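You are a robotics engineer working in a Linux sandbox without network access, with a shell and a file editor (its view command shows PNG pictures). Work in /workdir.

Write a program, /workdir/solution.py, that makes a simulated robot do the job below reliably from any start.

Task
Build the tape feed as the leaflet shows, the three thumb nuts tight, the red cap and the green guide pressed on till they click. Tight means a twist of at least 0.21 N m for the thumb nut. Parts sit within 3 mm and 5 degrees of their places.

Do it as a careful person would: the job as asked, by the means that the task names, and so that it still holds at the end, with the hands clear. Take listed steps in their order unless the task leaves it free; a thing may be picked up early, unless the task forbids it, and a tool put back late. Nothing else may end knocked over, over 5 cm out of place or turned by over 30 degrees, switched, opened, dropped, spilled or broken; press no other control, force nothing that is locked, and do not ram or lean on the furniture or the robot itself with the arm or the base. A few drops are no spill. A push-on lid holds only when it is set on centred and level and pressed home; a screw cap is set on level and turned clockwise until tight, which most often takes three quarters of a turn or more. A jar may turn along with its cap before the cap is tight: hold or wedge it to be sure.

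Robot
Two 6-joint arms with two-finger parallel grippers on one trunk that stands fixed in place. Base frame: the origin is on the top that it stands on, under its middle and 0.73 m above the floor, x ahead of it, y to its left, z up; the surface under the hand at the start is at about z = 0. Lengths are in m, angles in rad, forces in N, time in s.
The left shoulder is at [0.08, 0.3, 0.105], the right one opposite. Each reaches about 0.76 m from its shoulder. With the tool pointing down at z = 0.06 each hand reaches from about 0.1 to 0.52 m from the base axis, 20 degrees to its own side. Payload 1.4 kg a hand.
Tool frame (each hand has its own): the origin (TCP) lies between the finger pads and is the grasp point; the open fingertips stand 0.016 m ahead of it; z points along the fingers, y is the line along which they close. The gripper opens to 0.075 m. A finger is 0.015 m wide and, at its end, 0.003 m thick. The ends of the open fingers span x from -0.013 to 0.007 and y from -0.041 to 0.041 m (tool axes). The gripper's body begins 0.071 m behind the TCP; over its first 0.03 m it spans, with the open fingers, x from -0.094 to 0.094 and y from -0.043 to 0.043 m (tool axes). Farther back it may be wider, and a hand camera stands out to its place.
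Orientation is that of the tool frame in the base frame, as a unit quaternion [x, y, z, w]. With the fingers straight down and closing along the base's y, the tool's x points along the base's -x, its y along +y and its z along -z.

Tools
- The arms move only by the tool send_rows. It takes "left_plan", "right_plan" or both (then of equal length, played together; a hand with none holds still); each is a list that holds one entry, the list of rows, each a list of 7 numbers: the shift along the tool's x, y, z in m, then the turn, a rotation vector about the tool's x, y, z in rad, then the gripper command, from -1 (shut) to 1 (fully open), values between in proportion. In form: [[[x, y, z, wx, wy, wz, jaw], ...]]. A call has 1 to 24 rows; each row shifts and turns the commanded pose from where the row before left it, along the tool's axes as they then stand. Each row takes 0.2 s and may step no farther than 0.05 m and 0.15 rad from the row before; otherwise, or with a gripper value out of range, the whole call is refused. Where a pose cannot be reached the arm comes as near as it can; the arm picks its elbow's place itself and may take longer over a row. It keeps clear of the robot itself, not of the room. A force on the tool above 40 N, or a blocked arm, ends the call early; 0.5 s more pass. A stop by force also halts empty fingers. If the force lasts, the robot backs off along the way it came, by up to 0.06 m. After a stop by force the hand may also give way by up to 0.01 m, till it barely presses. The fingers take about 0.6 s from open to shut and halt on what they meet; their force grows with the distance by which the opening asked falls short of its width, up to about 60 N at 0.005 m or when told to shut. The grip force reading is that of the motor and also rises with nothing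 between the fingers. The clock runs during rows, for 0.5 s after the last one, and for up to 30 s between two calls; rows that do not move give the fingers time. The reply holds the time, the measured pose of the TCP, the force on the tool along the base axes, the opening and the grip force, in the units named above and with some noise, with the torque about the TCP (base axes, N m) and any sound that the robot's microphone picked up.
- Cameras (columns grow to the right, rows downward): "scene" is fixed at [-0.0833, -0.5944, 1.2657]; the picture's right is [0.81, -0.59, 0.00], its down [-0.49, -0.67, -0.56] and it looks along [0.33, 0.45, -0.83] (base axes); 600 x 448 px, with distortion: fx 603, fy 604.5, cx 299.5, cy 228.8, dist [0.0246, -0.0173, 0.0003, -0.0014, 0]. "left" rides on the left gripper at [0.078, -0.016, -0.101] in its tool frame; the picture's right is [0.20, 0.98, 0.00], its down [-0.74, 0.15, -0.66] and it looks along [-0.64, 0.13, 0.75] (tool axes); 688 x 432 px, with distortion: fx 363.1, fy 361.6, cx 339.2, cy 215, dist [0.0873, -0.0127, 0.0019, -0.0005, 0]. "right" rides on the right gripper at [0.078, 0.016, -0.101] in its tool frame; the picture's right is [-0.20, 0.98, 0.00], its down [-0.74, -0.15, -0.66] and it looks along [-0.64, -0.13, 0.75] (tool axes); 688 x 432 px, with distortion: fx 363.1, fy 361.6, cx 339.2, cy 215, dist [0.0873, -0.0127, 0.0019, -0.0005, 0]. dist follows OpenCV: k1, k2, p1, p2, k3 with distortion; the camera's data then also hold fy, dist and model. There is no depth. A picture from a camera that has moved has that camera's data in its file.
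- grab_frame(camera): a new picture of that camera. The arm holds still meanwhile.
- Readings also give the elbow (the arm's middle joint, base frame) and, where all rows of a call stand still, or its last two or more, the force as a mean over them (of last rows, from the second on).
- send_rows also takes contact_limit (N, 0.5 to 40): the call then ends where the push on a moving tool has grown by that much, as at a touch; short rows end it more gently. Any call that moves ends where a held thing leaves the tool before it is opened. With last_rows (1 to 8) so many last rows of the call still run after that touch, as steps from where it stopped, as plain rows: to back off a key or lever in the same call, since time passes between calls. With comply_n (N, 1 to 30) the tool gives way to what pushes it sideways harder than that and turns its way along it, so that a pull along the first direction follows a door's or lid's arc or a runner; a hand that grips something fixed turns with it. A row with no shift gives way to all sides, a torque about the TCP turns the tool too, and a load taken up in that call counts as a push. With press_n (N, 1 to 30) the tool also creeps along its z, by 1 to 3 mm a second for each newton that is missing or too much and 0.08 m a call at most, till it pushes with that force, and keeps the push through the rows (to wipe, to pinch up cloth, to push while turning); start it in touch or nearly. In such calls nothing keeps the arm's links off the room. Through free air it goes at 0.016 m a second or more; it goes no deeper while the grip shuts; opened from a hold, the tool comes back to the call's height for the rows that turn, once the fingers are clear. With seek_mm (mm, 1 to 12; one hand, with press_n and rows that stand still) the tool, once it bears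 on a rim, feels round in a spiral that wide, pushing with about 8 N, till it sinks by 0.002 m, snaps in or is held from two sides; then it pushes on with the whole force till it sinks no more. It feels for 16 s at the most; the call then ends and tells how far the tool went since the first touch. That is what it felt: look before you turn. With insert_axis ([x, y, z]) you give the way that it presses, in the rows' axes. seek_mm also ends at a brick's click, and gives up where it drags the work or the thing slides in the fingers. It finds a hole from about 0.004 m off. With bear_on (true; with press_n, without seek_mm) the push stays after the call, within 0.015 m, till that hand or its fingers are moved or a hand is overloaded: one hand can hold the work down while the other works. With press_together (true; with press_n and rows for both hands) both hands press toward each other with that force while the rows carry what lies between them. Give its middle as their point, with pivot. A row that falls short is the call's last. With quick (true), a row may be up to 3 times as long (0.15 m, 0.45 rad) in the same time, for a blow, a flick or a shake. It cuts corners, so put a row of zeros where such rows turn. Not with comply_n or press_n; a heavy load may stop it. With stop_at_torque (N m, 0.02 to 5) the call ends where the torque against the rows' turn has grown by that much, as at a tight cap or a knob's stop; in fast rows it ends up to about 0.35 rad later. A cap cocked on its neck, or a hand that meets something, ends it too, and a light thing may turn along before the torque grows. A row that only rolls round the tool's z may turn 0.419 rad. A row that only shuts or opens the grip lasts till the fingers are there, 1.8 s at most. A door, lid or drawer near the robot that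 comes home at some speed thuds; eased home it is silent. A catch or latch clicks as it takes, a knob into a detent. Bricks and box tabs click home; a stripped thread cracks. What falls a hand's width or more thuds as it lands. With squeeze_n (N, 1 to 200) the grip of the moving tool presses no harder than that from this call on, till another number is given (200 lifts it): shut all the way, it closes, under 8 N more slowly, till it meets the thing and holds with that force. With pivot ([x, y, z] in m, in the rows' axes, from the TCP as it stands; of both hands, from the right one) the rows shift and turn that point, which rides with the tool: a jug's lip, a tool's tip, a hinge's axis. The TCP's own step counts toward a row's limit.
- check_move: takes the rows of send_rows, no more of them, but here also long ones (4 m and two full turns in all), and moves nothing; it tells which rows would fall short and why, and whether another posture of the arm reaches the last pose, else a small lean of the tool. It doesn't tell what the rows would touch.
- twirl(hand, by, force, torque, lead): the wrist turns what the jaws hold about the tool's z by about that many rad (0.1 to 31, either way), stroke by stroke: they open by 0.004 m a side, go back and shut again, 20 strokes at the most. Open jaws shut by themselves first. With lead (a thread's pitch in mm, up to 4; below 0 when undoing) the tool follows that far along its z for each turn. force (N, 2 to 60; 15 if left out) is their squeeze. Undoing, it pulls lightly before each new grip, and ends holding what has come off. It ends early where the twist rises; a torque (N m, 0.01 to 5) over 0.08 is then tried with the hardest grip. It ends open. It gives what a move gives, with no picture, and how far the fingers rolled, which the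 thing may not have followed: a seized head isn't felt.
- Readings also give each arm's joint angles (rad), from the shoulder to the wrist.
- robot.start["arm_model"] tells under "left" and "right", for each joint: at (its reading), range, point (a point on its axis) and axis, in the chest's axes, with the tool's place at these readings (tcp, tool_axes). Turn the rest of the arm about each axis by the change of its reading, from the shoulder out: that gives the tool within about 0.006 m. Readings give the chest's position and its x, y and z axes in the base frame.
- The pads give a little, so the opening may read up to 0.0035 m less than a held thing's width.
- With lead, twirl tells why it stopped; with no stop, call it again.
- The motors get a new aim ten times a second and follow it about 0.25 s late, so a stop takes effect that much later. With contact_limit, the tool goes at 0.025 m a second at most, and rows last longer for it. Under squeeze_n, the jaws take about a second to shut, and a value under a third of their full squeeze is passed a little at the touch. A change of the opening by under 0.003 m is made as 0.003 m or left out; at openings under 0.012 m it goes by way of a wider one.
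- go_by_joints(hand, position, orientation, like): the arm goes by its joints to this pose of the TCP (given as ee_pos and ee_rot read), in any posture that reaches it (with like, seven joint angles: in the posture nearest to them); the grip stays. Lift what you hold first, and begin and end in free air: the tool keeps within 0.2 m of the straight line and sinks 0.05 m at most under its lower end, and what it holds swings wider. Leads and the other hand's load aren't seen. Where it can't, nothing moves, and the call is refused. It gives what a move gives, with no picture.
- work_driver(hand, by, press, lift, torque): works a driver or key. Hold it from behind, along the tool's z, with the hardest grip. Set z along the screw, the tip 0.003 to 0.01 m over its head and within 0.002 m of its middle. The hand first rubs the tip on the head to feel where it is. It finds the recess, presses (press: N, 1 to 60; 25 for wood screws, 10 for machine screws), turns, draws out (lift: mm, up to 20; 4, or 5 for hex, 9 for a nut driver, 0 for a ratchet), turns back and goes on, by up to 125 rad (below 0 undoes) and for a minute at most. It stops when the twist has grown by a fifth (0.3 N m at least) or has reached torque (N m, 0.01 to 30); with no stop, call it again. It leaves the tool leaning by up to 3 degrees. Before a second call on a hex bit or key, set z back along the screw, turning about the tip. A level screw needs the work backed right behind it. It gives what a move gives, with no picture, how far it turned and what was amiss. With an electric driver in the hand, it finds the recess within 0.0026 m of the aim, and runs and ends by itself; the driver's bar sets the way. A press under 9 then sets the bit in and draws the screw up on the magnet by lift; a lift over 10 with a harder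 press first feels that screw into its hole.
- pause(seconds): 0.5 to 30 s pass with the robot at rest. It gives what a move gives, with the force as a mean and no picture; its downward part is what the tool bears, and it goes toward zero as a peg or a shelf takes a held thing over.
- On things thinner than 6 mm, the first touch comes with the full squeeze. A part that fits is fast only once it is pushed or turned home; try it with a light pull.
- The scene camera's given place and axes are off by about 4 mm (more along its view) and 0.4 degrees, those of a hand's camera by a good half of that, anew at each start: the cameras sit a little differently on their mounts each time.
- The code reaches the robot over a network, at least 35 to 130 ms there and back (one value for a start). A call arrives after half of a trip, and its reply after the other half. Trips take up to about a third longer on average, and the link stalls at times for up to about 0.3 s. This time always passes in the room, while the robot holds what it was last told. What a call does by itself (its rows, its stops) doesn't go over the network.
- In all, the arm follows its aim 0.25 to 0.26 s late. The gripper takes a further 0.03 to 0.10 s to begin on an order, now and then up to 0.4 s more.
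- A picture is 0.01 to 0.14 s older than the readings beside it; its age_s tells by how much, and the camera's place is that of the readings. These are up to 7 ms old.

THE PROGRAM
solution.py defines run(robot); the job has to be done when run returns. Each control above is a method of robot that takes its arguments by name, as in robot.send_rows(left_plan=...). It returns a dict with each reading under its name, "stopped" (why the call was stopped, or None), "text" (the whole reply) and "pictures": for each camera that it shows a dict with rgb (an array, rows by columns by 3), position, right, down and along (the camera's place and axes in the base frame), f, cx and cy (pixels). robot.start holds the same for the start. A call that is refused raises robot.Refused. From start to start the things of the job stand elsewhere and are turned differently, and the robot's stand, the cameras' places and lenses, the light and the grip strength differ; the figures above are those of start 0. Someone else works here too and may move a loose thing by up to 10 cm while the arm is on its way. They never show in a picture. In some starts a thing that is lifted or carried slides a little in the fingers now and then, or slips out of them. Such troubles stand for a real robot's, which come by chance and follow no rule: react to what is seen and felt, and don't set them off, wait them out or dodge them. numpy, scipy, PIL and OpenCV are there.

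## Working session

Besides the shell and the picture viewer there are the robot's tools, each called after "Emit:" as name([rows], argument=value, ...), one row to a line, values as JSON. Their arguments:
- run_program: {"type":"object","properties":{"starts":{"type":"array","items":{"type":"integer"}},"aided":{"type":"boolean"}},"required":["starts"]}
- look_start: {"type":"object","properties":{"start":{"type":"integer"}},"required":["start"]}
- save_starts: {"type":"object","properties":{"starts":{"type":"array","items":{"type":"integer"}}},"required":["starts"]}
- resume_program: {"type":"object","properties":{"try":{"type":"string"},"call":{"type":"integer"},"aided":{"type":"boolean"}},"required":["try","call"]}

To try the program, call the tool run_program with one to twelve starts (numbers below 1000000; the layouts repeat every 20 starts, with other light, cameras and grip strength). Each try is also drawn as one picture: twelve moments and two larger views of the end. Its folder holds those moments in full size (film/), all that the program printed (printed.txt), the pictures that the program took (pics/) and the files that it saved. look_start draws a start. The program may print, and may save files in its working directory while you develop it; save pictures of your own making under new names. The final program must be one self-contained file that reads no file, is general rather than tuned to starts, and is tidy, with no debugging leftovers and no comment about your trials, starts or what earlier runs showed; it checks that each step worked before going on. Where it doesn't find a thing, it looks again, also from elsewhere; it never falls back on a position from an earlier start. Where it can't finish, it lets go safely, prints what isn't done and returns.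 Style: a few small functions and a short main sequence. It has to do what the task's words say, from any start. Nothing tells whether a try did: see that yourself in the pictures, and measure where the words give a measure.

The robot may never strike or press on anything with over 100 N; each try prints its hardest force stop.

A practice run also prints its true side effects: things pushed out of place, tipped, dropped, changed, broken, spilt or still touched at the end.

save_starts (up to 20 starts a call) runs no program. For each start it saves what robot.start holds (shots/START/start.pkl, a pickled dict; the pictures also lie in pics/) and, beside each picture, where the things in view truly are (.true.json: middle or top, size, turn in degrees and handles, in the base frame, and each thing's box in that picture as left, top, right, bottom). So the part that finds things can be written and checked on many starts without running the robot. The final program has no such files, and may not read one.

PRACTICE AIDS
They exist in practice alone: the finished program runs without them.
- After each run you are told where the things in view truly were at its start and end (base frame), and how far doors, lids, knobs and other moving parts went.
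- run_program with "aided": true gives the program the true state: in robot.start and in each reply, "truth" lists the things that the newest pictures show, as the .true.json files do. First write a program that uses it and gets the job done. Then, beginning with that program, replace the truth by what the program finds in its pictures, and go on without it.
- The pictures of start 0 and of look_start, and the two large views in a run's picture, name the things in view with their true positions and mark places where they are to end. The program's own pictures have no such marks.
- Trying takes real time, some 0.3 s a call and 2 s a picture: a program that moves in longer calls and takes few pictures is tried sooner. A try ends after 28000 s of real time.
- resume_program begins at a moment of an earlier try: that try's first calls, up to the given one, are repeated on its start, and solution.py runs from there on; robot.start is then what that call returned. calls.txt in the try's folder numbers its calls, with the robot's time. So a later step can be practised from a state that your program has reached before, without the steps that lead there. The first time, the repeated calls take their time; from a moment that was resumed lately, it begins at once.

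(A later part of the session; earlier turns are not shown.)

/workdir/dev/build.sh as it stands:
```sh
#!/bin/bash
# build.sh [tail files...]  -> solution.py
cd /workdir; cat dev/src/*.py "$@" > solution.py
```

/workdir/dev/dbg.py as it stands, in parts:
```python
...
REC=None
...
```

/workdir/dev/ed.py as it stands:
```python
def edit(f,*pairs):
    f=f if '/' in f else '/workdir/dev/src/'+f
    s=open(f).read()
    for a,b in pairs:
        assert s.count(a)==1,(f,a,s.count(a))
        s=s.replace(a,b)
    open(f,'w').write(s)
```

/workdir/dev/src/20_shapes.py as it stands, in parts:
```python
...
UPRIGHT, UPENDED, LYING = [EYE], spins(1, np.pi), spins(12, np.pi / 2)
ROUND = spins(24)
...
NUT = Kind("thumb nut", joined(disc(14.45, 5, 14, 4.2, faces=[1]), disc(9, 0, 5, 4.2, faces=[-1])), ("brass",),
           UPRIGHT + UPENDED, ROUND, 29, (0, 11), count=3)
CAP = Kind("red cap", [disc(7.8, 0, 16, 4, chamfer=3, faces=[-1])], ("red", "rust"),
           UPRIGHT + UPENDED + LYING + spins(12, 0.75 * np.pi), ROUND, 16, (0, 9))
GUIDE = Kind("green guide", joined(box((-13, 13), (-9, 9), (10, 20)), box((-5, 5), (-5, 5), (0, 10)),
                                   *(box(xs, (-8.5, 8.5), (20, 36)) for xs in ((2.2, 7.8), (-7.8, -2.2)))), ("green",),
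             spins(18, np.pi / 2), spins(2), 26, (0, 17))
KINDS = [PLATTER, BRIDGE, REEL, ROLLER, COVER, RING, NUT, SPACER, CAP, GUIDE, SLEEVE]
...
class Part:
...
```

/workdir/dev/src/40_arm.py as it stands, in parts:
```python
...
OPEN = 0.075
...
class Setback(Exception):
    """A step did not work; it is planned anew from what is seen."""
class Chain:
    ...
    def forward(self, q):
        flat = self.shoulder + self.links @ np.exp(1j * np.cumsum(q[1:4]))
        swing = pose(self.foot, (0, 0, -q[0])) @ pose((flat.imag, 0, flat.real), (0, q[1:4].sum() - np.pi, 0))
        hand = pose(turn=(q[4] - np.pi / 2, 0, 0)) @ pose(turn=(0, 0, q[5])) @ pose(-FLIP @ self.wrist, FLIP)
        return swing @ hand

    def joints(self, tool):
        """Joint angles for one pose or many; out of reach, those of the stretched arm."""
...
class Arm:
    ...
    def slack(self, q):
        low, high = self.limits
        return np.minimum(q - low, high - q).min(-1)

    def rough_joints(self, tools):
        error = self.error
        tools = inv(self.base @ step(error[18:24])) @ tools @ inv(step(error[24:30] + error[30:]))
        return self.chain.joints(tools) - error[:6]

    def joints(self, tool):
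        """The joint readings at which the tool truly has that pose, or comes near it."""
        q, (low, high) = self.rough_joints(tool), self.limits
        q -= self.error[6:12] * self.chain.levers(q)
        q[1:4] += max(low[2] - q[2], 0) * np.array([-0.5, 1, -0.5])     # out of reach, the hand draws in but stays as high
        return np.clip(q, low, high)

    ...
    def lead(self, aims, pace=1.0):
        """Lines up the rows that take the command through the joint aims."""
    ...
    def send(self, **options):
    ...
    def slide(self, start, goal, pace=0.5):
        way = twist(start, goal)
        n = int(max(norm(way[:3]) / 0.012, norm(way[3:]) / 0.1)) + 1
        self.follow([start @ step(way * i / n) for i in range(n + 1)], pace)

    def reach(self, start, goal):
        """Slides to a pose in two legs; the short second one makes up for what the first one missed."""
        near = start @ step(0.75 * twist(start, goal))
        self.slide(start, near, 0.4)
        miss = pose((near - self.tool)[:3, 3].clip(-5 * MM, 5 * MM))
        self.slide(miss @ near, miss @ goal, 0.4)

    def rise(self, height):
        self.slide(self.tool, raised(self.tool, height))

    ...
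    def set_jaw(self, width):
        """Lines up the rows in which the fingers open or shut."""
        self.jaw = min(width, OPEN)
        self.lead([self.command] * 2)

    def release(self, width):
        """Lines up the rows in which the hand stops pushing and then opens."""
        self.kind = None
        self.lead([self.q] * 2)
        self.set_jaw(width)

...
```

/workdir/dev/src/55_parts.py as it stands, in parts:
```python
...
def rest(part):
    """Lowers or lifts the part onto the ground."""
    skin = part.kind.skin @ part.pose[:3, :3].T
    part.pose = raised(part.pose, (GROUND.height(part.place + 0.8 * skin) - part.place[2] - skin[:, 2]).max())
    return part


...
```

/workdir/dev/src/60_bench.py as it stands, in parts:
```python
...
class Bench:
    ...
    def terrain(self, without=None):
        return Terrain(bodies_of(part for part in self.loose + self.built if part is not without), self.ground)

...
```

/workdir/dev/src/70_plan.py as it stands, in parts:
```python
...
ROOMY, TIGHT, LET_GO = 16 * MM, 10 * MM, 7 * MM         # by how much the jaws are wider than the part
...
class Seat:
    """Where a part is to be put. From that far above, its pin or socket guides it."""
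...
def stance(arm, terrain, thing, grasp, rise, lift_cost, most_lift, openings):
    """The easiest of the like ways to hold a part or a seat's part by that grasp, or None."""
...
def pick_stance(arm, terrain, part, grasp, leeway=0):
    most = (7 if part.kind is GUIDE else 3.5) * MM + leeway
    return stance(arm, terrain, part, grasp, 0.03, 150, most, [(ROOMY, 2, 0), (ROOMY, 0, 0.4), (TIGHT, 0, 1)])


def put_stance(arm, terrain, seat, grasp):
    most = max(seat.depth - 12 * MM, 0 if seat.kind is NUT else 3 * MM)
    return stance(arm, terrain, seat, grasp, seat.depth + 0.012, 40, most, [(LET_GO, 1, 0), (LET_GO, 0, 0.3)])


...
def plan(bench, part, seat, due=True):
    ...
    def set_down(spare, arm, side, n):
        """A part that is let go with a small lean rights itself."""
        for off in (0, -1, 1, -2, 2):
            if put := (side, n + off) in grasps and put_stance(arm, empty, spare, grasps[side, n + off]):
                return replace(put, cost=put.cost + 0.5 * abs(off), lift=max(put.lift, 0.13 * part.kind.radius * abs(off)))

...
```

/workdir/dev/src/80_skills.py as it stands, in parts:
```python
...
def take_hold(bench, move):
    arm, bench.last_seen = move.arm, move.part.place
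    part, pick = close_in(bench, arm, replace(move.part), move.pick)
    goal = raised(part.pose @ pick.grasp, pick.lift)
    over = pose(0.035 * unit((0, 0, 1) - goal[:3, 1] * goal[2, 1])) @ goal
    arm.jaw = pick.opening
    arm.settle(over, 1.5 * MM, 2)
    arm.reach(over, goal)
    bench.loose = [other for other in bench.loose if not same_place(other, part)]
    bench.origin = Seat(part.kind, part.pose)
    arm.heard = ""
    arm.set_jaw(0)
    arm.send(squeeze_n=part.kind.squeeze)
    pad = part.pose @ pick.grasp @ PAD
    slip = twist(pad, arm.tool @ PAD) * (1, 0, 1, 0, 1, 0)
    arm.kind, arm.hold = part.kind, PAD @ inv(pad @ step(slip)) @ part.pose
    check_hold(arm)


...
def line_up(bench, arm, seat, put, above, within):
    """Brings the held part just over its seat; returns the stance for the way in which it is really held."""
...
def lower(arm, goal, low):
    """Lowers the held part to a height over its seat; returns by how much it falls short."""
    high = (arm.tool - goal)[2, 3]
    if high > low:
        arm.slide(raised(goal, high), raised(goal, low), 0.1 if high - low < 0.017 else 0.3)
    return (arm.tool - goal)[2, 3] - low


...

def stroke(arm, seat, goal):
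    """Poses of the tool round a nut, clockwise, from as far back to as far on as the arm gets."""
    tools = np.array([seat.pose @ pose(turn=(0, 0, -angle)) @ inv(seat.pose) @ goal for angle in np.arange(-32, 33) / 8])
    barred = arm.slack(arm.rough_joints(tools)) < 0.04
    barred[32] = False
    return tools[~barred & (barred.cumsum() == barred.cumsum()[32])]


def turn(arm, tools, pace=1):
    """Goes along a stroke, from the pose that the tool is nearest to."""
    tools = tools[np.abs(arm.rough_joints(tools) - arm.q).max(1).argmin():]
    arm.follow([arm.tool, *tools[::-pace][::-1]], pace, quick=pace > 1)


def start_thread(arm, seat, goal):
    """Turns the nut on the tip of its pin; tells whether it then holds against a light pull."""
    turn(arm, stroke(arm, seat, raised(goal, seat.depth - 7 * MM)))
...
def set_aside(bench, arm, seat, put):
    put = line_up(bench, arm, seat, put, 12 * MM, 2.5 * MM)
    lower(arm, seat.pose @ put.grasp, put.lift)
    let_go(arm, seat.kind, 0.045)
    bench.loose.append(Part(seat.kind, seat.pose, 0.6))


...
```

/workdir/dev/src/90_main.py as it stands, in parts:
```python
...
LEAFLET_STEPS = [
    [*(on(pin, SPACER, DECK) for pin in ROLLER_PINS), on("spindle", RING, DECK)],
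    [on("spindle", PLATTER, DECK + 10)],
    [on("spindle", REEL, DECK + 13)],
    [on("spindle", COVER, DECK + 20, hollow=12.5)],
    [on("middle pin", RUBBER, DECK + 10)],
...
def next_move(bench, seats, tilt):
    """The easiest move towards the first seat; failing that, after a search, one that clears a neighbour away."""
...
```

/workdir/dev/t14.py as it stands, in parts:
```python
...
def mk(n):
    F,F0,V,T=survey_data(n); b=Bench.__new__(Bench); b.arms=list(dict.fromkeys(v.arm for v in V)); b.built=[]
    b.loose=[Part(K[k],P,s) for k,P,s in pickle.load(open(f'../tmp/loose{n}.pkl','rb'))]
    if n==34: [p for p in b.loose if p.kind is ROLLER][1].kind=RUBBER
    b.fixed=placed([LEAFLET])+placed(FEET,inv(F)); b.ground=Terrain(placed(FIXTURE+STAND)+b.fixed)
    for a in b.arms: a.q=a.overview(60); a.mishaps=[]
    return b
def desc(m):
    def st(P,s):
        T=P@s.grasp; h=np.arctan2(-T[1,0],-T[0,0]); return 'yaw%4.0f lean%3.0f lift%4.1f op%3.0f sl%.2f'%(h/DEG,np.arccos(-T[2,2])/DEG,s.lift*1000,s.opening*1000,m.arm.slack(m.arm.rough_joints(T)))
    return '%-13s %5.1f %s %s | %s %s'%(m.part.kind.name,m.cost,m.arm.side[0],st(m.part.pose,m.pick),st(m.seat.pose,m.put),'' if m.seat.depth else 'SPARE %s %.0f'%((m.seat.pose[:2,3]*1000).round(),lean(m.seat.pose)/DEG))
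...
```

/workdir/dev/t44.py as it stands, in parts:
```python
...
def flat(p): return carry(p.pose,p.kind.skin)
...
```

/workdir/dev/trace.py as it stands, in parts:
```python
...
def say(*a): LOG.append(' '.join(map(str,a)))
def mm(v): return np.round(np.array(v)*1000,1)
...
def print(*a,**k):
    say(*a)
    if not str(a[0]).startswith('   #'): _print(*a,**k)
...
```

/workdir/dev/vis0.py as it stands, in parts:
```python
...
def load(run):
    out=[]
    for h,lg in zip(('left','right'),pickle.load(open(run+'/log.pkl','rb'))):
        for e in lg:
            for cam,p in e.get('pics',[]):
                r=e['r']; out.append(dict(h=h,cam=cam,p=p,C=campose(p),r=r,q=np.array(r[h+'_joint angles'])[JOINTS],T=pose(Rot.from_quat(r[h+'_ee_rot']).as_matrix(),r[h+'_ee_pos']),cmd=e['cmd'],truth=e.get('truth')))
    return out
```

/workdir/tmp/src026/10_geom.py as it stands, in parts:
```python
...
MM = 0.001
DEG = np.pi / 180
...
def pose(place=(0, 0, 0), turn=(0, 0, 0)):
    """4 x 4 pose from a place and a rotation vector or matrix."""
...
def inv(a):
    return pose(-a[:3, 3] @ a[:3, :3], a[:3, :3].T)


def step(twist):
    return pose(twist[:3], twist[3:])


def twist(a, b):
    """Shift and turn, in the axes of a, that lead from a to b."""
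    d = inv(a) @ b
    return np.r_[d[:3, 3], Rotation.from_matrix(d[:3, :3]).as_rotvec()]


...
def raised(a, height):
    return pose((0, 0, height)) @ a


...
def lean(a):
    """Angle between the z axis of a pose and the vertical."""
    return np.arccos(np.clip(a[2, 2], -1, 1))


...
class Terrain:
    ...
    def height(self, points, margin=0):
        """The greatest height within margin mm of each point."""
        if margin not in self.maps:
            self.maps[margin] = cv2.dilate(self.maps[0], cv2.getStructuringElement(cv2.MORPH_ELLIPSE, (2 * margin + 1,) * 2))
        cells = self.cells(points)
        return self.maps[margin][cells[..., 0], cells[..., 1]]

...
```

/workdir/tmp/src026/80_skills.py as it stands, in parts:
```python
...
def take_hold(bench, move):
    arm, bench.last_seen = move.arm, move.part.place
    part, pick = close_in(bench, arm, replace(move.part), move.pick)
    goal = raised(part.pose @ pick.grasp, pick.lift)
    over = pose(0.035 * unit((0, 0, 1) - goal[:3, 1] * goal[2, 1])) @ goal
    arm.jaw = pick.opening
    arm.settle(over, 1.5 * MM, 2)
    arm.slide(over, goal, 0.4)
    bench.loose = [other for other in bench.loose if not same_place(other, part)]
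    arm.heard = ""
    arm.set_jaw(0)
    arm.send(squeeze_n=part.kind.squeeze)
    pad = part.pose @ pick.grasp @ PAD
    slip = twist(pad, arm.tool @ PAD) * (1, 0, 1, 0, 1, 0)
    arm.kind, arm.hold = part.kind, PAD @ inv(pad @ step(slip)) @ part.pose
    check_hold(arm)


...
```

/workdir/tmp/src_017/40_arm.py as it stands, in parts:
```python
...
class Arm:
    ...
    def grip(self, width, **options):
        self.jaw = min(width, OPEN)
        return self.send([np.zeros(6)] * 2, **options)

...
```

```bash
cd /workdir/dev; export OMP_NUM_THREADS=1 OPENBLAS_NUM_THREADS=1; python3 - <<'E'
import pickle,numpy as np
start,log=pickle.load(open('../runs/028_start107/rec.pkl','rb'))
for i in list(range(456,480))+list(range(500,515))+list(range(605,619)):
    n,k,r=log[i-1]
    print(i,n[:4],len(k.get('right_plan',[[]])[0]),r.get('right_joint angles'),r.get('right_ee_pos'),r.get('right_width'),r.get('t'),r.get('right_torque'))
E
python3 t45.py 028 2>&1 | tail -30
```

```text
456 send 9 [0.764, 0.606, 0.0, 1.089, 1.478, 1.571, 1.756] [0.3343, 0.0227, 0.1108] 0.0276 933.6 [-0.01, -0.03, -0.01]
457 send 7 [0.763, 0.6, 0.0, 1.136, 1.435, 1.576, 1.754] [0.3353, 0.0221, 0.1007] 0.0276 935.6 [-0.04, 0.01, -0.02]
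458 send 5 [0.768, 0.579, 0.0, 1.169, 1.424, 1.574, 1.878] [0.3351, 0.0226, 0.1004] 0.0276 937.1 [-0.09, 0.0, 0.05]
459 send 4 [0.766, 0.583, 0.0, 1.162, 1.431, 1.576, 1.876] [0.335, 0.0222, 0.1008] 0.0276 938.5 [0.16, -0.11, -0.03]
460 send 9 [0.752, 0.689, 0.0, 1.037, 1.456, 1.552, 1.37] [0.3361, 0.0215, 0.0913] 0.0448 941.0 [0.0, 0.03, 0.0]
461 send 7 [0.754, 0.592, 0.0, 1.197, 1.393, 1.55, 1.862] [0.3364, 0.0223, 0.0899] 0.0276 943.2 [0.03, -0.18, 0.02]
462 send 9 [0.752, 0.691, 0.0, 1.031, 1.457, 1.552, 1.368] [0.3358, 0.0217, 0.0912] 0.0448 945.8 [0.02, -0.01, 0.02]
463 send 7 [0.756, 0.588, 0.0, 1.204, 1.388, 1.548, 1.873] [0.3358, 0.0231, 0.0899] 0.0272 947.9 [-0.27, 0.23, 0.0]
464 send 9 [0.752, 0.689, 0.0, 1.038, 1.452, 1.55, 1.368] [0.3355, 0.0217, 0.0907] 0.0452 950.5 [-0.04, 0.01, -0.04]
465 send 7 [0.756, 0.586, 0.0, 1.21, 1.381, 1.546, 1.868] [0.3358, 0.0238, 0.0893] 0.0272 952.7 [-0.03, -0.03, 0.02]
466 send 9 [0.75, 0.689, 0.0, 1.033, 1.454, 1.548, 1.365] [0.3367, 0.0222, 0.092] 0.0452 955.2 [0.02, 0.0, 0.0]
467 send 7 [0.756, 0.586, 0.0, 1.203, 1.388, 1.548, 1.866] [0.3359, 0.0234, 0.0905] 0.0272 957.4 [-0.3, 0.34, 0.04]
468 send 9 [0.752, 0.695, 0.0, 1.026, 1.457, 1.55, 1.365] [0.337, 0.0223, 0.0917] 0.0452 959.9 [-0.02, -0.01, 0.0]
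469 send 7 [0.754, 0.592, 0.0, 1.199, 1.391, 1.545, 1.866] [0.3362, 0.0232, 0.0904] 0.0272 962.2 [-0.03, -0.17, -0.09]
470 send 9 [0.752, 0.695, 0.0, 1.026, 1.457, 1.548, 1.365] [0.3365, 0.0227, 0.0912] 0.0452 964.7 [-0.01, -0.02, 0.02]
471 send 7 [0.756, 0.592, 0.0, 1.197, 1.393, 1.548, 1.862] [0.3363, 0.0234, 0.09] 0.0272 967.0 [-0.04, -0.2, 0.02]
472 send 9 [0.75, 0.689, 0.0, 1.035, 1.454, 1.55, 1.363] [0.3365, 0.0212, 0.0918] 0.0452 969.5 [0.0, -0.02, 0.01]
473 send 7 [0.756, 0.586, 0.0, 1.206, 1.386, 1.55, 1.866] [0.3362, 0.0227, 0.09] 0.0272 971.7 [0.03, -0.03, 0.03]
474 send 9 [0.752, 0.691, 0.0, 1.042, 1.447, 1.55, 1.363] [0.3359, 0.0218, 0.0891] 0.0452 974.3 [-0.02, 0.02, -0.03]
475 send 7 [0.757, 0.592, 0.0, 1.208, 1.382, 1.548, 1.864] [0.3357, 0.0237, 0.0877] 0.0272 976.4 [-0.03, -0.03, 0.04]
476 send 9 [0.752, 0.696, 0.0, 1.025, 1.461, 1.55, 1.365] [0.3363, 0.0219, 0.0915] 0.0452 979.0 [-0.02, -0.01, -0.02]
477 send 7 [0.756, 0.595, 0.0, 1.192, 1.396, 1.55, 1.855] [0.3361, 0.0232, 0.0899] 0.0276 981.1 [0.03, -0.27, 0.03]
478 send 9 [0.752, 0.695, 0.0, 1.026, 1.456, 1.55, 1.367] [0.337, 0.0232, 0.0917] 0.0456 983.7 [0.02, -0.02, -0.01]
479 send 7 [0.754, 0.592, 0.0, 1.199, 1.391, 1.546, 1.866] [0.3363, 0.023, 0.09] 0.0276 986.0 [-0.02, -0.04, -0.02]
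500 send 9 [0.749, 0.693, 0.0, 1.026, 1.459, 1.55, 1.358] [0.3371, 0.0217, 0.0924] 0.0444 1035.9 [-0.01, 0.04, -0.01]
501 send 7 [0.756, 0.588, 0.0, 1.199, 1.391, 1.548, 1.859] [0.3359, 0.023, 0.0909] 0.0276 1038.0 [-0.15, 0.05, 0.04]
502 send 9 [0.749, 0.688, 0.0, 1.038, 1.456, 1.548, 1.36] [0.3362, 0.0204, 0.0921] 0.0452 1040.6 [0.03, 0.01, -0.02]
503 send 7 [0.756, 0.586, 0.0, 1.204, 1.388, 1.55, 1.859] [0.3361, 0.0225, 0.0905] 0.0272 1042.8 [-0.06, -0.05, 0.03]
504 send 9 [0.749, 0.688, 0.0, 1.035, 1.456, 1.55, 1.363] [0.3365, 0.0206, 0.0921] 0.0452 1045.3 [-0.02, 0.01, 0.0]
505 send 7 [0.752, 0.585, 0.0, 1.208, 1.386, 1.546, 1.861] [0.3366, 0.0218, 0.0904] 0.0272 1047.5 [-0.15, 0.11, -0.04]
506 send 9 [0.747, 0.689, 0.0, 1.035, 1.454, 1.55, 1.356] [0.3374, 0.0204, 0.0916] 0.0452 1050.1 [-0.01, -0.02, -0.02]
507 send 7 [0.752, 0.585, 0.0, 1.21, 1.384, 1.548, 1.859] [0.3368, 0.0215, 0.09] 0.0272 1052.2 [-0.08, -0.11, 0.02]
508 send 9 [0.749, 0.689, 0.0, 1.04, 1.452, 1.55, 1.358] [0.3364, 0.0206, 0.0909] 0.0452 1054.8 [-0.09, -0.01, -0.01]
509 send 7 [0.752, 0.59, 0.0, 1.204, 1.386, 1.548, 1.854] [0.3367, 0.022, 0.0895] 0.0272 1056.9 [-0.05, -0.1, 0.04]
510 send 9 [0.749, 0.695, 0.0, 1.028, 1.457, 1.55, 1.358] [0.3372, 0.0216, 0.0911] 0.0452 1059.5 [0.01, 0.02, -0.04]
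511 send 7 [0.752, 0.59, 0.0, 1.204, 1.386, 1.546, 1.854] [0.3364, 0.0223, 0.0892] 0.0272 1061.7 [0.02, -0.24, 0.06]
512 send 9 [0.75, 0.689, 0.0, 1.038, 1.452, 1.548, 1.36] [0.3361, 0.021, 0.0913] 0.0452 1064.2 [-0.01, -0.03, -0.03]
513 send 7 [0.756, 0.588, 0.0, 1.203, 1.388, 1.55, 1.859] [0.3362, 0.0227, 0.0897] 0.0276 1066.4 [-0.02, -0.16, 0.02]
514 send 9 [0.749, 0.686, 0.0, 1.038, 1.454, 1.55, 1.358] [0.3366, 0.0202, 0.0923] 0.0456 1068.9 [-0.01, 0.01, 0.02]
605 send 7 [0.749, 0.586, 0.0, 1.197, 1.396, 1.553, 1.843] [0.3374, 0.02, 0.0924] 0.0276 1284.2 [0.11, -0.31, 0.02]
606 send 9 [0.744, 0.691, 0.0, 1.026, 1.463, 1.553, 1.347] [0.3385, 0.0185, 0.093] 0.0448 1286.9 [-0.01, -0.03, 0.01]
607 send 7 [0.749, 0.583, 0.0, 1.203, 1.391, 1.552, 1.843] [0.3373, 0.0197, 0.0917] 0.0276 1289.0 [0.04, -0.03, 0.02]
608 send 9 [0.745, 0.696, 0.0, 1.019, 1.466, 1.552, 1.347] [0.3382, 0.0191, 0.0927] 0.0448 1291.6 [0.01, 0.0, 0.03]
609 send 7 [0.749, 0.59, 0.0, 1.196, 1.396, 1.55, 1.845] [0.3374, 0.0204, 0.0913] 0.028 1293.8 [0.19, -0.3, -0.04]
610 send 9 [0.745, 0.682, 0.0, 1.04, 1.456, 1.552, 1.351] [0.3365, 0.0186, 0.0933] 0.0448 1296.3 [0.02, 0.01, 0.01]
611 send 7 [0.75, 0.583, 0.0, 1.204, 1.386, 1.553, 1.84] [0.3373, 0.0206, 0.0919] 0.028 1298.5 [0.15, -0.31, 0.03]
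612 send 9 [0.745, 0.688, 0.0, 1.033, 1.459, 1.553, 1.353] [0.3378, 0.0188, 0.0931] 0.0448 1301.0 [0.01, -0.01, -0.01]
613 send 7 [0.75, 0.586, 0.0, 1.201, 1.391, 1.553, 1.838] [0.3373, 0.0201, 0.0915] 0.028 1303.2 [-0.09, 0.16, 0.06]
614 send 9 [0.747, 0.691, 0.0, 1.026, 1.459, 1.553, 1.351] [0.3382, 0.0195, 0.0926] 0.0448 1306.0 [0.01, 0.01, 0.0]
615 send 7 [0.747, 0.59, 0.0, 1.196, 1.391, 1.552, 1.805] [0.3377, 0.0198, 0.0914] 0.0276 1308.1 [-0.03, -0.06, 0.26]
616 send 9 [0.744, 0.688, 0.0, 1.033, 1.457, 1.552, 1.346] [0.3379, 0.0185, 0.0929] 0.0456 1310.7 [-0.02, 0.01, -0.04]
617 send 6 [0.744, 0.665, 0.0, 1.073, 1.431, 1.55, 1.419] [0.3378, 0.0194, 0.0919] 0.0272 1312.8 [0.01, -0.16, 0.28]
618 send 4 [0.745, 0.639, 0.0, 1.117, 1.414, 1.553, 1.522] [0.3375, 0.0195, 0.0917] 0.0272 1314.1 [-0.08, 0.03, 0.62]
28_start103 l 108. 34.7 OK g50 z3.9 | l 22. 34.3 OK g51 z4.2 | l -118. 34.4 OK g50 z4.8
28_start105 l 108. 34.9 OK g59 z4.7 | l 22. 34.4 OK g59 z3.8
28_start107 l 108. 34.8 OK g60 z4.6 | l 22. 34.8 OK g60 z4.4 | r -118. 38.5 OK g61 z3.4
28_start108 l 108. 34.8 OK g59 z4.1 | l 22. 34.7 OK g59 z4.8 | r -118. -15.8 OK g59 z4.6
28_start109 l 108. 34.8 OK g60 z3.7 | l 22. 34.6 OK g60 z4.6 | r -118. -15.3 OK g60 z3.6
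28_start110 l 108. 34.9 OK g57 z4.6 | l 22. 34.5 OK g56 z4.2 | l -118. 34.4 OK g56 z3.4
28_start114 l 108. 34.9 OK g56 z4.1 | l 22. 34.2 OK g56 z4.1 | l -118. 34.3 OK g55 z4.4
28_start118 l 108. 34.9 OK g59 z4.4 | l 22. 34.4 OK g59 z3.6 | l -118. 37.2 OK g58 z4.2
```

```bash
cd /workdir/dev; export OMP_NUM_THREADS=1 OPENBLAS_NUM_THREADS=1; rm -rf ../tmp/src028; cp -r src ../tmp/src028; PYTHONPATH=. python3 - <<'E'
from ed import edit
edit('20_shapes.py',("           UPRIGHT + UPENDED, ROUND, 29, (0, 11), count=3)","           UPRIGHT + UPENDED + LYING, ROUND, 29, (0, 11), count=3)"))
edit('40_arm.py',('''    def reach(self, start, goal):
        """Slides to a pose in two legs; the short second one makes up for what the first one missed."""
        near = start @ step(0.75 * twist(start, goal))
        self.slide(start, near, 0.4)
        miss = pose((near - self.tool)[:3, 3].clip(-5 * MM, 5 * MM))
        self.slide(miss @ near, miss @ goal, 0.4)

''',''),
('''    def release(self, width):''','''    def grip(self, goal, squeeze):
        """Shuts the fingers; where the hand has come to rest too high or too low, it makes up for that and grips anew."""
        opening = self.jaw
        for last in (False, False, True):
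            self.set_jaw(0)
            self.send(squeeze_n=squeeze)
            miss = (goal - self.tool)[2, 3]
            if last or abs(miss) < 3 * MM:
                break
            self.set_jaw(opening)
            self.lead([self.chain.joints(raised(self.chain.forward(self.command), np.clip(miss, -5 * MM, 5 * MM)))] * 3)

    def release(self, width):'''))
edit('80_skills.py',
("    arm.reach(over, goal)\n","    arm.slide(over, goal, 0.4)\n"),
('''    arm.set_jaw(0)
    arm.send(squeeze_n=part.kind.squeeze)
''','''    arm.grip(goal, part.kind.squeeze)
'''),
('''def stroke(arm, seat, goal):
    """Poses of the tool round a nut, clockwise, from as far back to as far on as the arm gets."""
    tools = np.array([seat.pose @ pose(turn=(0, 0, -angle)) @ inv(seat.pose) @ goal for angle in np.arange(-32, 33) / 8])
    barred = arm.slack(arm.rough_joints(tools)) < 0.04
    barred[32] = False
    return tools[~barred & (barred.cumsum() == barred.cumsum()[32])]


''',''),
('''    put = line_up(bench, arm, seat, put, 12 * MM, 2.5 * MM)
    lower(arm, seat.pose @ put.grasp, put.lift)
''','''    leaning = Seat(seat.kind, rest(Part(seat.kind, seat.pose @ put.grasp @ arm.hold)).pose)
    put = line_up(bench, arm, leaning, replace(put, grasp=inv(arm.hold)), 12 * MM, 2.5 * MM)
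    lower(arm, leaning.pose @ put.grasp, put.lift)
'''))
edit('70_plan.py',
('''def put_stance(arm, terrain, seat, grasp):
    most = max(seat.depth - 12 * MM, 0 if seat.kind is NUT else 3 * MM)
    return stance(arm, terrain, seat, grasp, seat.depth + 0.012, 40, most, [(LET_GO, 1, 0), (LET_GO, 0, 0.3)])
''','''def stroke(arm, seat, goal):
    """Poses of the tool round a nut, clockwise, from as far back to as far on as the arm gets."""
    tools = np.array([seat.pose @ pose(turn=(0, 0, -angle)) @ inv(seat.pose) @ goal for angle in np.arange(-32, 33) / 8])
    barred = arm.slack(arm.rough_joints(tools)) < 0.04
    barred[32] = False
    return tools[~barred & (barred.cumsum() == barred.cumsum()[32])]


def put_stance(arm, terrain, seat, grasp):
    screws = seat.kind is NUT and seat.depth
    most = 0 if screws else max(seat.depth - 12 * MM, 3 * MM)
    put = stance(arm, terrain, seat, grasp, seat.depth + 0.012, 40, most, [(LET_GO, 1, 0), (LET_GO, 0, 0.3)])
    if put and screws:
        put.cost += 0.7 * max(0, 13 - len(stroke(arm, seat, seat.pose @ put.grasp)))
    return put
'''),
("                return replace(put, cost=put.cost + 0.5 * abs(off), lift=max(put.lift, 0.13 * part.kind.radius * abs(off)))",
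 "                return replace(put, cost=put.cost + 0.5 * abs(off))"))
E
cat t44.py; cat lib.py | head -40; cat dbg.py
```

```text
# planner on random layouts: t44.py first last
from t14 import *
import lib
lib.search=lambda *a:[0]; lib.peer=lambda *a:0; Bench.review=lambda *a:0
POOL={}
for n in range(20,40):
    for k,P,s in pickle.load(open(f'../tmp/loose{n}.pkl','rb')): POOL.setdefault(k,[]).append(P)
def flat(p): return carry(p.pose,p.kind.skin)
def random_layout(rng,b):
    b.loose=[]
    for kind in [BRIDGE,PLATTER,REEL,COVER,RING,*[SPACER]*3,RUBBER,ROLLER,ROLLER,SLEEVE,SLEEVE,*[NUT]*3,CAP,GUIDE]:
        for _ in range(2000):
            P=POOL[kind.name][rng.integers(len(POOL[kind.name]))]
            if kind is BRIDGE: p=Part(kind,P,1); break
            level=min(norm(P[2,:3]-t[2,:3]) for t in kind.rests)<.04
            if level:
                p=rest(Part(kind,pose(P[:3,3]+np.r_[rng.uniform(-.025,.025,2),0],(0,0,rng.uniform(0,7)))@pose(turn=P[:3,:3]),1))
                h=b.ground.height(flat(p),1)
                low=flat(p)[:,2]<flat(p)[:,2].min()+.007
                if (h>flat(p)[:,2]+.0008).any() or np.ptp(GROUND.height(p.place+.8*(flat(p)-p.place)[low]))>.001 or flat(p)[:,2].min()>.017: continue
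            else: p=Part(kind,P,1)
            from scipy.spatial import cKDTree
            t=cKDTree(flat(p)[:,:2])
            if all(t.query(flat(o)[:,:2])[0].min()>.009 for o in b.loose): break
        b.loose.append(p)
def play(b,n,verbose=False):
    t0=time.time(); cnt=0
    for st in LEAFLET_STEPS:
        for seat in st:
            for k in range(7):
                ps=[p for p in b.loose if p.kind is seat.kind]
                try: m=next_move(b,[seat],0)
                except Setback: print(n,'NO PLAN',seat.kind.name,[((p.place*1000).round(),round(lean(p.pose)/DEG)) for p in ps],flush=True); m=None; break
                cnt+=1
                if verbose or m.cost>9: print(n,desc(m),flush=True)
                m.part.pose=m.seat.pose; m.arm.q=m.arm.rough_joints(m.seat.pose@m.put.grasp)
                if m.seat is seat: break
            else: print(n,'ENDLESS',seat.kind.name,flush=True)
            b.loose.remove(m.part if m and m.seat is seat else ps[0]); b.built.append(Part(seat.kind,seat.pose))
    print(n,'moves',cnt,'%.0fs'%(time.time()-t0),flush=True)
def make(n):
    rng=np.random.default_rng(n); b=mk(20+n%20); random_layout(rng,b); return b
if __name__=='__main__':
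    for n in range(int(sys.argv[1]),int(sys.argv[2])+1): play(make(n),n,sys.argv[1]==sys.argv[2])
import glob,pickle,sys,json,os,time
sys.path.insert(0,'/workdir/dev')
for _f in sorted(glob.glob('/workdir/dev/src/*.py')): exec(compile(open(_f).read(),_f,'exec'))
from mont import mont
np.set_printoptions(precision=2,suppress=True,linewidth=200)
def overlay(view,bodies,blockers=(),scale=2,im=None,col=(255,0,255),gamma=.8):
    if im is None: im=cv2.resize((255*(np.clip(view.rgb,0,255)/255)**gamma).astype(np.uint8)[...,::-1],None,fx=scale,fy=scale,interpolation=cv2.INTER_CUBIC)
    if bodies:
        pts=view.outline(bodies,blockers)[0]
        for u in view.project(pts): cv2.circle(im,tuple(int(16*((a+.5)*scale-.5)) for a in u),12,col,-1,cv2.LINE_AA,4)
    return im
def crop(view,im,point,half=60,scale=2):
    u=(view.project(np.array(point,float))*scale).astype(int); h=int(half*scale); im=cv2.copyMakeBorder(im,h,h,h,h,cv2.BORDER_CONSTANT); u=np.clip(u,0,np.array(im.shape[1::-1])-2*h)
    return im[u[1]:u[1]+2*h,u[0]:u[0]+2*h]
def picture(run,n,cam,meta):
    f=sorted(glob.glob(f'{run}/pics/*_{cam}.png'))
    for x in f:
        j=json.load(open(x[:-3]+'json'))
        if np.allclose(j['position'],meta['position'],atol=1e-9) and np.allclose(j['right'],meta['right'],atol=1e-9) and abs(j.get('age_s',0)-meta.get('age_s',0))<1e-9:
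            return dict(meta,rgb=cv2.imread(x)[...,::-1].copy())
    raise KeyError((n,cam))
class EndOfLog(Exception): pass
class Replay:
    class Refused(Exception): pass
    def __init__(s,run):
        s.run=run; s.start,s.log=pickle.load(open(run+'/rec.pkl','rb')); s.n=0
    def __getattr__(s,name):
        def call(**kw):
            if s.n>=len(s.log): raise EndOfLog()
            nm,k0,r=s.log[s.n]; s.n+=1
            if nm!=name: raise EndOfLog(f'diverged at {s.n}: {name} vs {nm}')
            if isinstance(r,str): raise s.Refused(r)
            if name=='grab_frame': r=dict(r,pictures={c:picture(s.run,s.n,c,m) for c,m in r['pictures'].items()})
            return r
        return call
    def truth(s):
        out=[]
        for r in [s.start]+[l[2] for l in s.log if not isinstance(l[2],str)]:
            for t in r.get('truth') or []:
                if not any(o['name']==t['name'] and norm(np.subtract(o['centre'],t['centre']))<.005 for o in out): out.append(t)

# ================= development only
import pickle, time, os, sys
np.set_printoptions(precision=1,suppress=True,linewidth=200)
class Rec:
    def __init__(s,robot): s._r=robot; s.start=robot.start; s.Refused=robot.Refused; s.log=[]; s.n=0; s.verbose=True
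    def __getattr__(s,name):
        def call(**kw):
            s.n+=1
            try: r=getattr(s._r,name)(**kw)
            except s.Refused as e: s.log.append((name,kw,str(e))); print('   #%d %s REFUSED %s'%(s.n,name,e)); raise
            s.log.append((name,kw,{k:({c:{a:b for a,b in p.items() if a!='rgb'} for c,p in v.items()} if k=='pictures' else v) for k,v in r.items()}))
            extra={k:v for k,v in r.items() if v and not k.startswith(('left_','right_','chest','left joints','right joints')) and k not in('t','text','pictures','truth','arm_model','stops so far','head pan, tilt') and not k.startswith('stopped in')}
            if extra and s.verbose: print('   #%d %s'%(s.n,name),extra)
            return r
        return call
    def save(s): pickle.dump(({k:v for k,v in s.start.items()},s.log),open('rec.pkl','wb'))
REC=None
def overlay(view,bodies,blockers=(),scale=2,im=None,col=(255,0,255),gamma=.8):
    if im is None: im=cv2.resize((255*(np.clip(view.rgb,0,255)/255)**gamma).astype(np.uint8)[...,::-1],None,fx=scale,fy=scale,interpolation=cv2.INTER_CUBIC)
    if bodies:
        pts=view.outline(bodies,blockers)[0]
        for u in view.project(pts): cv2.circle(im,tuple(int(16*((a+.5)*scale-.5)) for a in u),10,col,-1,cv2.LINE_AA,4)
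    return im
def shot(view,bodies,tag=''):
    os.makedirs('dbg',exist_ok=True); cv2.imwrite('dbg/%03d_%s.jpg'%(REC.n,tag.replace(' ','_')),overlay(view,bodies)[:720])
```

```bash
cd /workdir/dev; export OMP_NUM_THREADS=1 OPENBLAS_NUM_THREADS=1; cat t14.py | head -12; cat > t50.py <<'E'
# planner: one dropped part in an awkward attitude, all before it built. t50.py kind first last
from t44 import *
K={k.name.split()[-1]:k for k in KINDS}; kind=K[sys.argv[1]]
for n in range(int(sys.argv[2]),int(sys.argv[3])+1):
    rng=np.random.default_rng(n); b=mk(20+n%20); seats=[s for st in LEAFLET_STEPS for s in st]
    seat=[s for s in seats if s.kind is kind][-1]
    for s in seats[:seats.index(seat)]:
        ps=[p for p in b.loose if p.kind is s.kind]
        if ps: b.loose.remove(ps[0])
        b.built.append(Part(s.kind,s.pose))
    b.loose=[p for p in b.loose if p.kind is not kind and any(s.kind is p.kind for s in seats[seats.index(seat):])]; T=b.terrain()
    turn_=pose(turn=(float(os.environ.get('TILT',180))*DEG,0,0))
    while True:
        at=np.array([rng.uniform(-.13,.18),rng.uniform(-.45,.45),0]); p=rest(Part(kind,pose(at,(0,0,rng.uniform(0,7)))@turn_,1))
        h=T.height(flat(p),2)
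        if np.ptp(h)<.001 and h.max()<.022: break
    b.loose.append(p); t0=time.time(); out=[]
    for k in range(7):
        try: m=next_move(b,[seat],0)
        except Setback: out.append('NO PLAN'); break
        out.append(desc(m)); m.part.pose=m.seat.pose; m.arm.q=m.arm.rough_joints(m.seat.pose@m.put.grasp)
        if m.seat is seat: break
    print(n,mm(at) if 0 else (at*1000).round(),'%.0fs'%(time.time()-t0),len(out),'NO PLAN' if out[-1]=='NO PLAN' else '',flush=True)
    if len(sys.argv)>4: print('   '+'\n   '.join(out))
E
python3 t50.py nut 0 2 v & python3 t50.py nut 3 14; wait
```

```text
from lib import *
K={k.name:k for k in KINDS+[RUBBER]}
def mk(n):
    F,F0,V,T=survey_data(n); b=Bench.__new__(Bench); b.arms=list(dict.fromkeys(v.arm for v in V)); b.built=[]
    b.loose=[Part(K[k],P,s) for k,P,s in pickle.load(open(f'../tmp/loose{n}.pkl','rb'))]
    if n==34: [p for p in b.loose if p.kind is ROLLER][1].kind=RUBBER
    b.fixed=placed([LEAFLET])+placed(FEET,inv(F)); b.ground=Terrain(placed(FIXTURE+STAND)+b.fixed)
    for a in b.arms: a.q=a.overview(60); a.mishaps=[]
    return b
def desc(m):
    def st(P,s):
        T=P@s.grasp; h=np.arctan2(-T[1,0],-T[0,0]); return 'yaw%4.0f lean%3.0f lift%4.1f op%3.0f sl%.2f'%(h/DEG,np.arccos(-T[2,2])/DEG,s.lift*1000,s.opening*1000,m.arm.slack(m.arm.rough_joints(T)))
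0 [-125.  282.    0.] 0s 1 NO PLAN
3 [-103. -237.    0.] 1s 1 NO PLAN
   NO PLAN
1 [ 29. 405.   0.] 0s 1 NO PLAN
4 [162.  10.   0.] 0s 1 NO PLAN
   NO PLAN
2 [-102.   90.    0.] 1s 1 NO PLAN
   NO PLAN
5 [120. 277.   0.] 0s 1 NO PLAN
6 [  37. -141.    0.] 1s 1 NO PLAN
7 [ 64. 357.   0.] 0s 1 NO PLAN
8 [-29. 439.   0.] 0s 1 NO PLAN
9 [ 140. -192.    0.] 0s 1 NO PLAN
10 [ 84. 308.   0.] 0s 1 NO PLAN
11 [-121. -317.    0.] 0s 1 NO PLAN
12 [-52. 402.   0.] 0s 1 NO PLAN
13 [138. 320.   0.] 0s 1 NO PLAN
14 [ 128. -125.    0.] 0s 1 NO PLAN
```

```bash
cd /workdir/dev; export OMP_NUM_THREADS=1 OPENBLAS_NUM_THREADS=1; cat > t51.py <<'E'
from t44 import *
b=mk(20); b.loose=[]; T=b.terrain()
for kind in (NUT,CAP):
  for tilt in (180,135,90,0):
    for at in ((.1,.2,0),(-.03,.3,0),(.1,-.16,0)):
        res={}
        for yaw in (np.arange(12)*30 if tilt in(90,135) else [0]):
            p=rest(Part(kind,pose(at,(0,0,yaw*DEG))@pose(turn=(tilt*DEG,0,0)),1))
            for (side,n),g in kind.grasps.items():
                for a in b.arms:
                    if pick_stance(a,T,p,g): res.setdefault('pick',set()).add(n)
                    if put_stance(a,T,Seat(kind,p.pose),g): res.setdefault('put',set()).add(n)
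        print(kind.name,tilt,at,{k:sorted(v) for k,v in res.items()})
E
python3 t51.py
```

```text
thumb nut 180 (0.1, 0.2, 0) {}
thumb nut 180 (-0.03, 0.3, 0) {}
thumb nut 180 (0.1, -0.16, 0) {}
thumb nut 135 (0.1, 0.2, 0) {'pick': [-20, -19, -18, -17, -16, -15, -14, -13, -12, -11, 13, 14, 15, 16, 17, 18, 19, 20], 'put': [-20, -19, -18, -17, -16, -15, -14, -13, -12, -11, 13, 14, 15, 16, 17, 18, 19, 20]}
thumb nut 135 (-0.03, 0.3, 0) {'pick': [-20, -19, -18, -17, -16, -15, -14, -13, -12, -11, 12, 13, 14, 15, 16, 17, 18, 19, 20], 'put': [-20, -19, -18, -17, -16, -15, -14, -13, -12, -11, 13, 14, 15, 16, 17, 18, 19, 20]}
thumb nut 135 (0.1, -0.16, 0) {'pick': [-20, -19, -18, -17, -16, -15, -14, -13, -12, -11, 13, 14, 15, 16, 17, 18, 19, 20], 'put': [-20, -19, -18, -17, -16, -15, -14, -13, -12, -11, 13, 14, 15, 16, 17, 18, 19, 20]}
thumb nut 90 (0.1, 0.2, 0) {'pick': [-17, -16, -15, -14, -13, -12, -11, -10, -9, -8, -7, -6, -5, 7, 8, 9, 10, 11, 12, 13, 14, 15, 16, 17, 18, 19], 'put': [-17, -16, -15, -14, -13, -12, -11, -10, -9, -8, -7, -6, -5, 7, 8, 9, 10, 11, 12, 13, 14, 15, 16, 17, 18, 19]}
thumb nut 90 (-0.03, 0.3, 0) {'put': [-18, -17, -16, -15, -14, -13, -12, -11, -10, -9, -8, -7, -6, -5, 6, 7, 8, 9, 10, 11, 12, 13, 14, 15, 16, 17, 18, 19], 'pick': [-18, -17, -16, -15, -14, -13, -12, -11, -10, -9, -8, -7, -6, -5, 6, 7, 8, 9, 10, 11, 12, 13, 14, 15, 16, 17, 18, 19]}
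thumb nut 90 (0.1, -0.16, 0) {'put': [-16, -15, -14, -13, -12, -11, -10, -9, -8, -7, -6, -5, 7, 8, 9, 10, 11, 12, 13, 14, 15, 16, 17, 18, 19], 'pick': [-16, -15, -14, -13, -12, -11, -10, -9, -8, -7, -6, -5, 7, 8, 9, 10, 11, 12, 13, 14, 15, 16, 17, 18, 19]}
thumb nut 0 (0.1, 0.2, 0) {'pick': [-5, -4, -3, -2, -1, 0, 1, 2, 3, 4, 5, 6, 7], 'put': [-5, -4, -3, -2, -1, 0, 1, 2, 3, 4, 5, 6, 7]}
thumb nut 0 (-0.03, 0.3, 0) {'pick': [-5, -4, -3, -2, -1, 0, 1, 2, 3, 4, 5, 6, 7], 'put': [-5, -4, -3, -2, -1, 0, 1, 2, 3, 4, 5, 6, 7]}
thumb nut 0 (0.1, -0.16, 0) {'pick': [-5, -4, -3, -2, -1, 0, 1, 2, 3, 4, 5, 6, 7], 'put': [-5, -4, -3, -2, -1, 0, 1, 2, 3, 4, 5, 6, 7]}
red cap 180 (0.1, 0.2, 0) {'pick': [-20, -19, -18, 19, 20], 'put': [-20, -19, 19, 20]}
red cap 180 (-0.03, 0.3, 0) {'pick': [-20, -19, -18, -17, 19, 20], 'put': [-20, -19, -17, 19, 20]}
red cap 180 (0.1, -0.16, 0) {'pick': [-20, -19, -18, 19, 20], 'put': [-20, -19, 19, 20]}
red cap 135 (0.1, 0.2, 0) {'pick': [-20, -19, -18, -17, -16, -15, -14, -13, -12, 13, 14, 15, 16, 17, 18, 19, 20], 'put': [-20, -19, -18, -17, -16, -15, -14, -13, -12, 13, 14, 15, 16, 17, 18, 19, 20]}
red cap 135 (-0.03, 0.3, 0) {'pick': [-20, -19, -18, -17, -16, -15, -14, -13, -12, -11, 13, 14, 15, 16, 17, 18, 19, 20], 'put': [-20, -19, -18, -17, -16, -15, -14, -13, -12, -11, 13, 14, 15, 16, 17, 18, 19, 20]}
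red cap 135 (0.1, -0.16, 0) {'pick': [-20, -19, -18, -17, -16, -15, -14, -13, -12, 14, 15, 16, 17, 18, 19, 20], 'put': [-20, -19, -18, -17, -16, -15, -14, -13, -12, 14, 15, 16, 17, 18, 19, 20]}
red cap 90 (0.1, 0.2, 0) {'pick': [-17, -16, -15, -14, -13, -12, -11, -10, -9, -8, -7, -6, 7, 8, 9, 10, 11, 12, 13, 14, 15, 16, 17, 18], 'put': [-17, -16, -15, -14, -13, -12, -11, -10, -9, -8, -7, -6, 7, 8, 9, 10, 11, 12, 13, 14, 15, 16, 17, 18]}
red cap 90 (-0.03, 0.3, 0) {'put': [-17, -16, -15, -14, -13, -12, -11, -10, -9, -8, -7, -6, -5, 7, 8, 9, 10, 11, 12, 13, 14, 15, 16, 17, 18, 19], 'pick': [-17, -16, -15, -14, -13, -12, -11, -10, -9, -8, -7, -6, -5, 7, 8, 9, 10, 11, 12, 13, 14, 15, 16, 17, 18, 19]}
red cap 90 (0.1, -0.16, 0) {'pick': [-16, -15, -14, -13, -12, -11, -10, -9, -8, -7, -6, 8, 9, 10, 11, 12, 13, 14, 15, 16, 17, 18], 'put': [-16, -15, -14, -13, -12, -11, -10, -9, -8, -7, -6, 8, 9, 10, 11, 12, 13, 14, 15, 16, 17, 18]}
red cap 0 (0.1, 0.2, 0) {'pick': [-5, -4, -3, -2, -1, 0, 1, 2, 3, 4, 5, 6], 'put': [-5, -4, -3, -2, -1, 0, 1, 2, 3, 4, 5, 6]}
red cap 0 (-0.03, 0.3, 0) {'pick': [-5, -4, -3, -2, -1, 0, 1, 2, 3, 4, 5, 6, 7], 'put': [-5, -4, -3, -2, -1, 0, 1, 2, 3, 4, 5, 6, 7]}
red cap 0 (0.1, -0.16, 0) {'pick': [-5, -4, -3, -2, -1, 0, 1, 2, 3, 4, 5, 6], 'put': [-5, -4, -3, -2, -1, 0, 1, 2, 3, 4, 5, 6]}
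```

```bash
cd /workdir/dev; export OMP_NUM_THREADS=1 OPENBLAS_NUM_THREADS=1; PYTHONPATH=. python3 - <<'E'
from ed import edit
edit('70_plan.py',("    most = (7 if part.kind is GUIDE else 3.5) * MM + leeway","    most = (7.5 if part.kind is GUIDE or part.kind is NUT and lean(part.pose) > 2 else 3.5) * MM + leeway"))
E
python3 t51.py | head -3; python3 t50.py nut 0 2 v & python3 t50.py nut 3 14; wait
```

```text
thumb nut 180 (0.1, 0.2, 0) {'pick': [-20, -19, -18, 19, 20]}
thumb nut 180 (-0.03, 0.3, 0) {'pick': [-20, -19, -18, -17, 19, 20]}
thumb nut 180 (0.1, -0.16, 0) {'pick': [-20, -19, -18, 19, 20]}
3 [-103. -237.    0.] 8s 3 
0 [-125.  282.    0.] 9s 3 
4 [162.  10.   0.] 8s 3 
5 [120. 277.   0.] 10s 3 
   thumb nut      35.5 l yaw  81 lean 45 lift 7.1 op 45 sl0.26 | yaw 180 lean 45 lift 0.9 op 36 sl0.24 SPARE [ -70. -200.] 90
   thumb nut       7.4 r yaw   6 lean 27 lift 0.0 op 45 sl0.36 | yaw  90 lean 52 lift 2.3 op 36 sl0.40 SPARE [-130. -140.] 0
   thumb nut       0.3 l yaw-135 lean  0 lift 0.0 op 45 sl0.54 | yaw-150 lean  0 lift 0.0 op 36 sl0.23 
1 [ 29. 405.   0.] 26s 4 
6 [  37. -141.    0.] 13s 3 
   thumb nut      34.9 l yaw  -2 lean 53 lift 7.0 op 45 sl0.76 | yaw-120 lean 38 lift 0.0 op 36 sl0.36 SPARE [-130.    0.] 90
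   thumb nut      29.0 l yaw-120 lean 23 lift 0.0 op 45 sl0.61 | yaw -90 lean 23 lift 0.0 op 36 sl0.92 SPARE [-170. -240.] 90
   thumb nut       4.6 l yaw -90 lean 52 lift 0.0 op 45 sl0.61 | yaw-135 lean 38 lift 0.0 op 36 sl0.33 SPARE [-130.  -80.] 0
   thumb nut       0.2 l yaw -90 lean  0 lift 0.0 op 45 sl0.59 | yaw-150 lean  0 lift 0.0 op 36 sl0.25 
2 [-102.   90.    0.] 12s 3 
   thumb nut      35.6 r yaw   7 lean 45 lift 7.1 op 45 sl0.67 | yaw 150 lean 45 lift 0.9 op 36 sl0.64 SPARE [ -70. -200.] 90
   thumb nut       5.3 r yaw -30 lean 38 lift 0.2 op 45 sl0.24 | yaw  15 lean 52 lift 0.0 op 36 sl0.28 SPARE [ -10. -240.] 0
   thumb nut       0.3 r yaw -45 lean  0 lift 0.0 op 45 sl0.55 | yaw -60 lean  0 lift 0.0 op 36 sl0.26 
7 [ 64. 357.   0.] 9s 3 
8 [-29. 439.   0.] 11s 3 
9 [ 140. -192.    0.] 13s 3 
10 [ 84. 308.   0.] 22s 4 
11 [-121. -317.    0.] 14s 3 
12 [-52. 402.   0.] 10s 3 
13 [138. 320.   0.] 9s 3 
14 [ 128. -125.    0.] 16s 3 
```

```bash
cd /workdir; cat > tmp/tail_drop.py <<'E'
WALL=3300
_rng=np.random.default_rng(int(time.time()*1000)%100000); _dropped=set(); _th=take_hold
P_DROP={'spacer':.3,'thumb nut':.7,'green guide':1,'red cap':1,'platter':.7,'cover':.7,'bridge':.7,'reel':.7}
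def take_hold(b,m):
    _th(b,m); key=(len(b.built),m.part.kind.name)
    if m.part.mounted or key in _dropped: return
    _dropped.add(key)
    if _rng.random()>P_DROP.get(m.part.kind.name,.4): return
    arm=m.arm; h=_rng.uniform(.025,.07); arm.rise(h); t=arm.tool
    g=pose(np.r_[_rng.uniform(-.012,.012,2),0])@t@pose(turn=(0,_rng.uniform(-.25,.25),0))
    arm.slide(t,g); arm.jaw=min(arm.width+.015,OPEN); arm.lead([arm.command]*3); arm.send(); arm.set_jaw(0); arm.send()
    say('  #%d DROP'%REC.n,m.part.kind.name,'from %.0f'%(h*1000),mm(m.part.place))
    raise Setback('test drop of the '+m.part.kind.name)
E
dev/build.sh dev/dbg.py dev/trace.py tmp/tail_drop.py; python3 dev/smoke.py 027_start80 90 | head -12
```

```text
Trying anew: the spacer does not lie as expected.
smoke ok
  #30 PEER [-11. -48.   0.] 20
  #34 align [-0.1  0.   0.1  0.1  0.2  0. ] sup 0.04 len 1382
  #34 PEER [-11. -48.   0.] 20
  #41 align [1.7 1.  0.4 0.2 3.9 0.7] sup 0.04 len 1922
#41 t43 wall23 spacer cost 0.2 left at [100. -29.] yaw -105 lean 0 lift 0.0 op 34 sl 0.34 | at [ 11. -13.] yaw -45 lean 0 lift 0.0 op 25 sl 0.42  
  #44 align [-0.5  0.8  0.9  1.1 -2.3  0.4] sup 0.09 len 1707
Trying anew: the spacer does not lie as expected.
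  #44 PEER [100.2 -29.2   9.2] 0
  #47 align [-0.3 -0.5 -0.1  0.6 -0.3  0.2] sup 0.04 len 1489
  #47 PEER [153.4 104.1  14.2] 0
```

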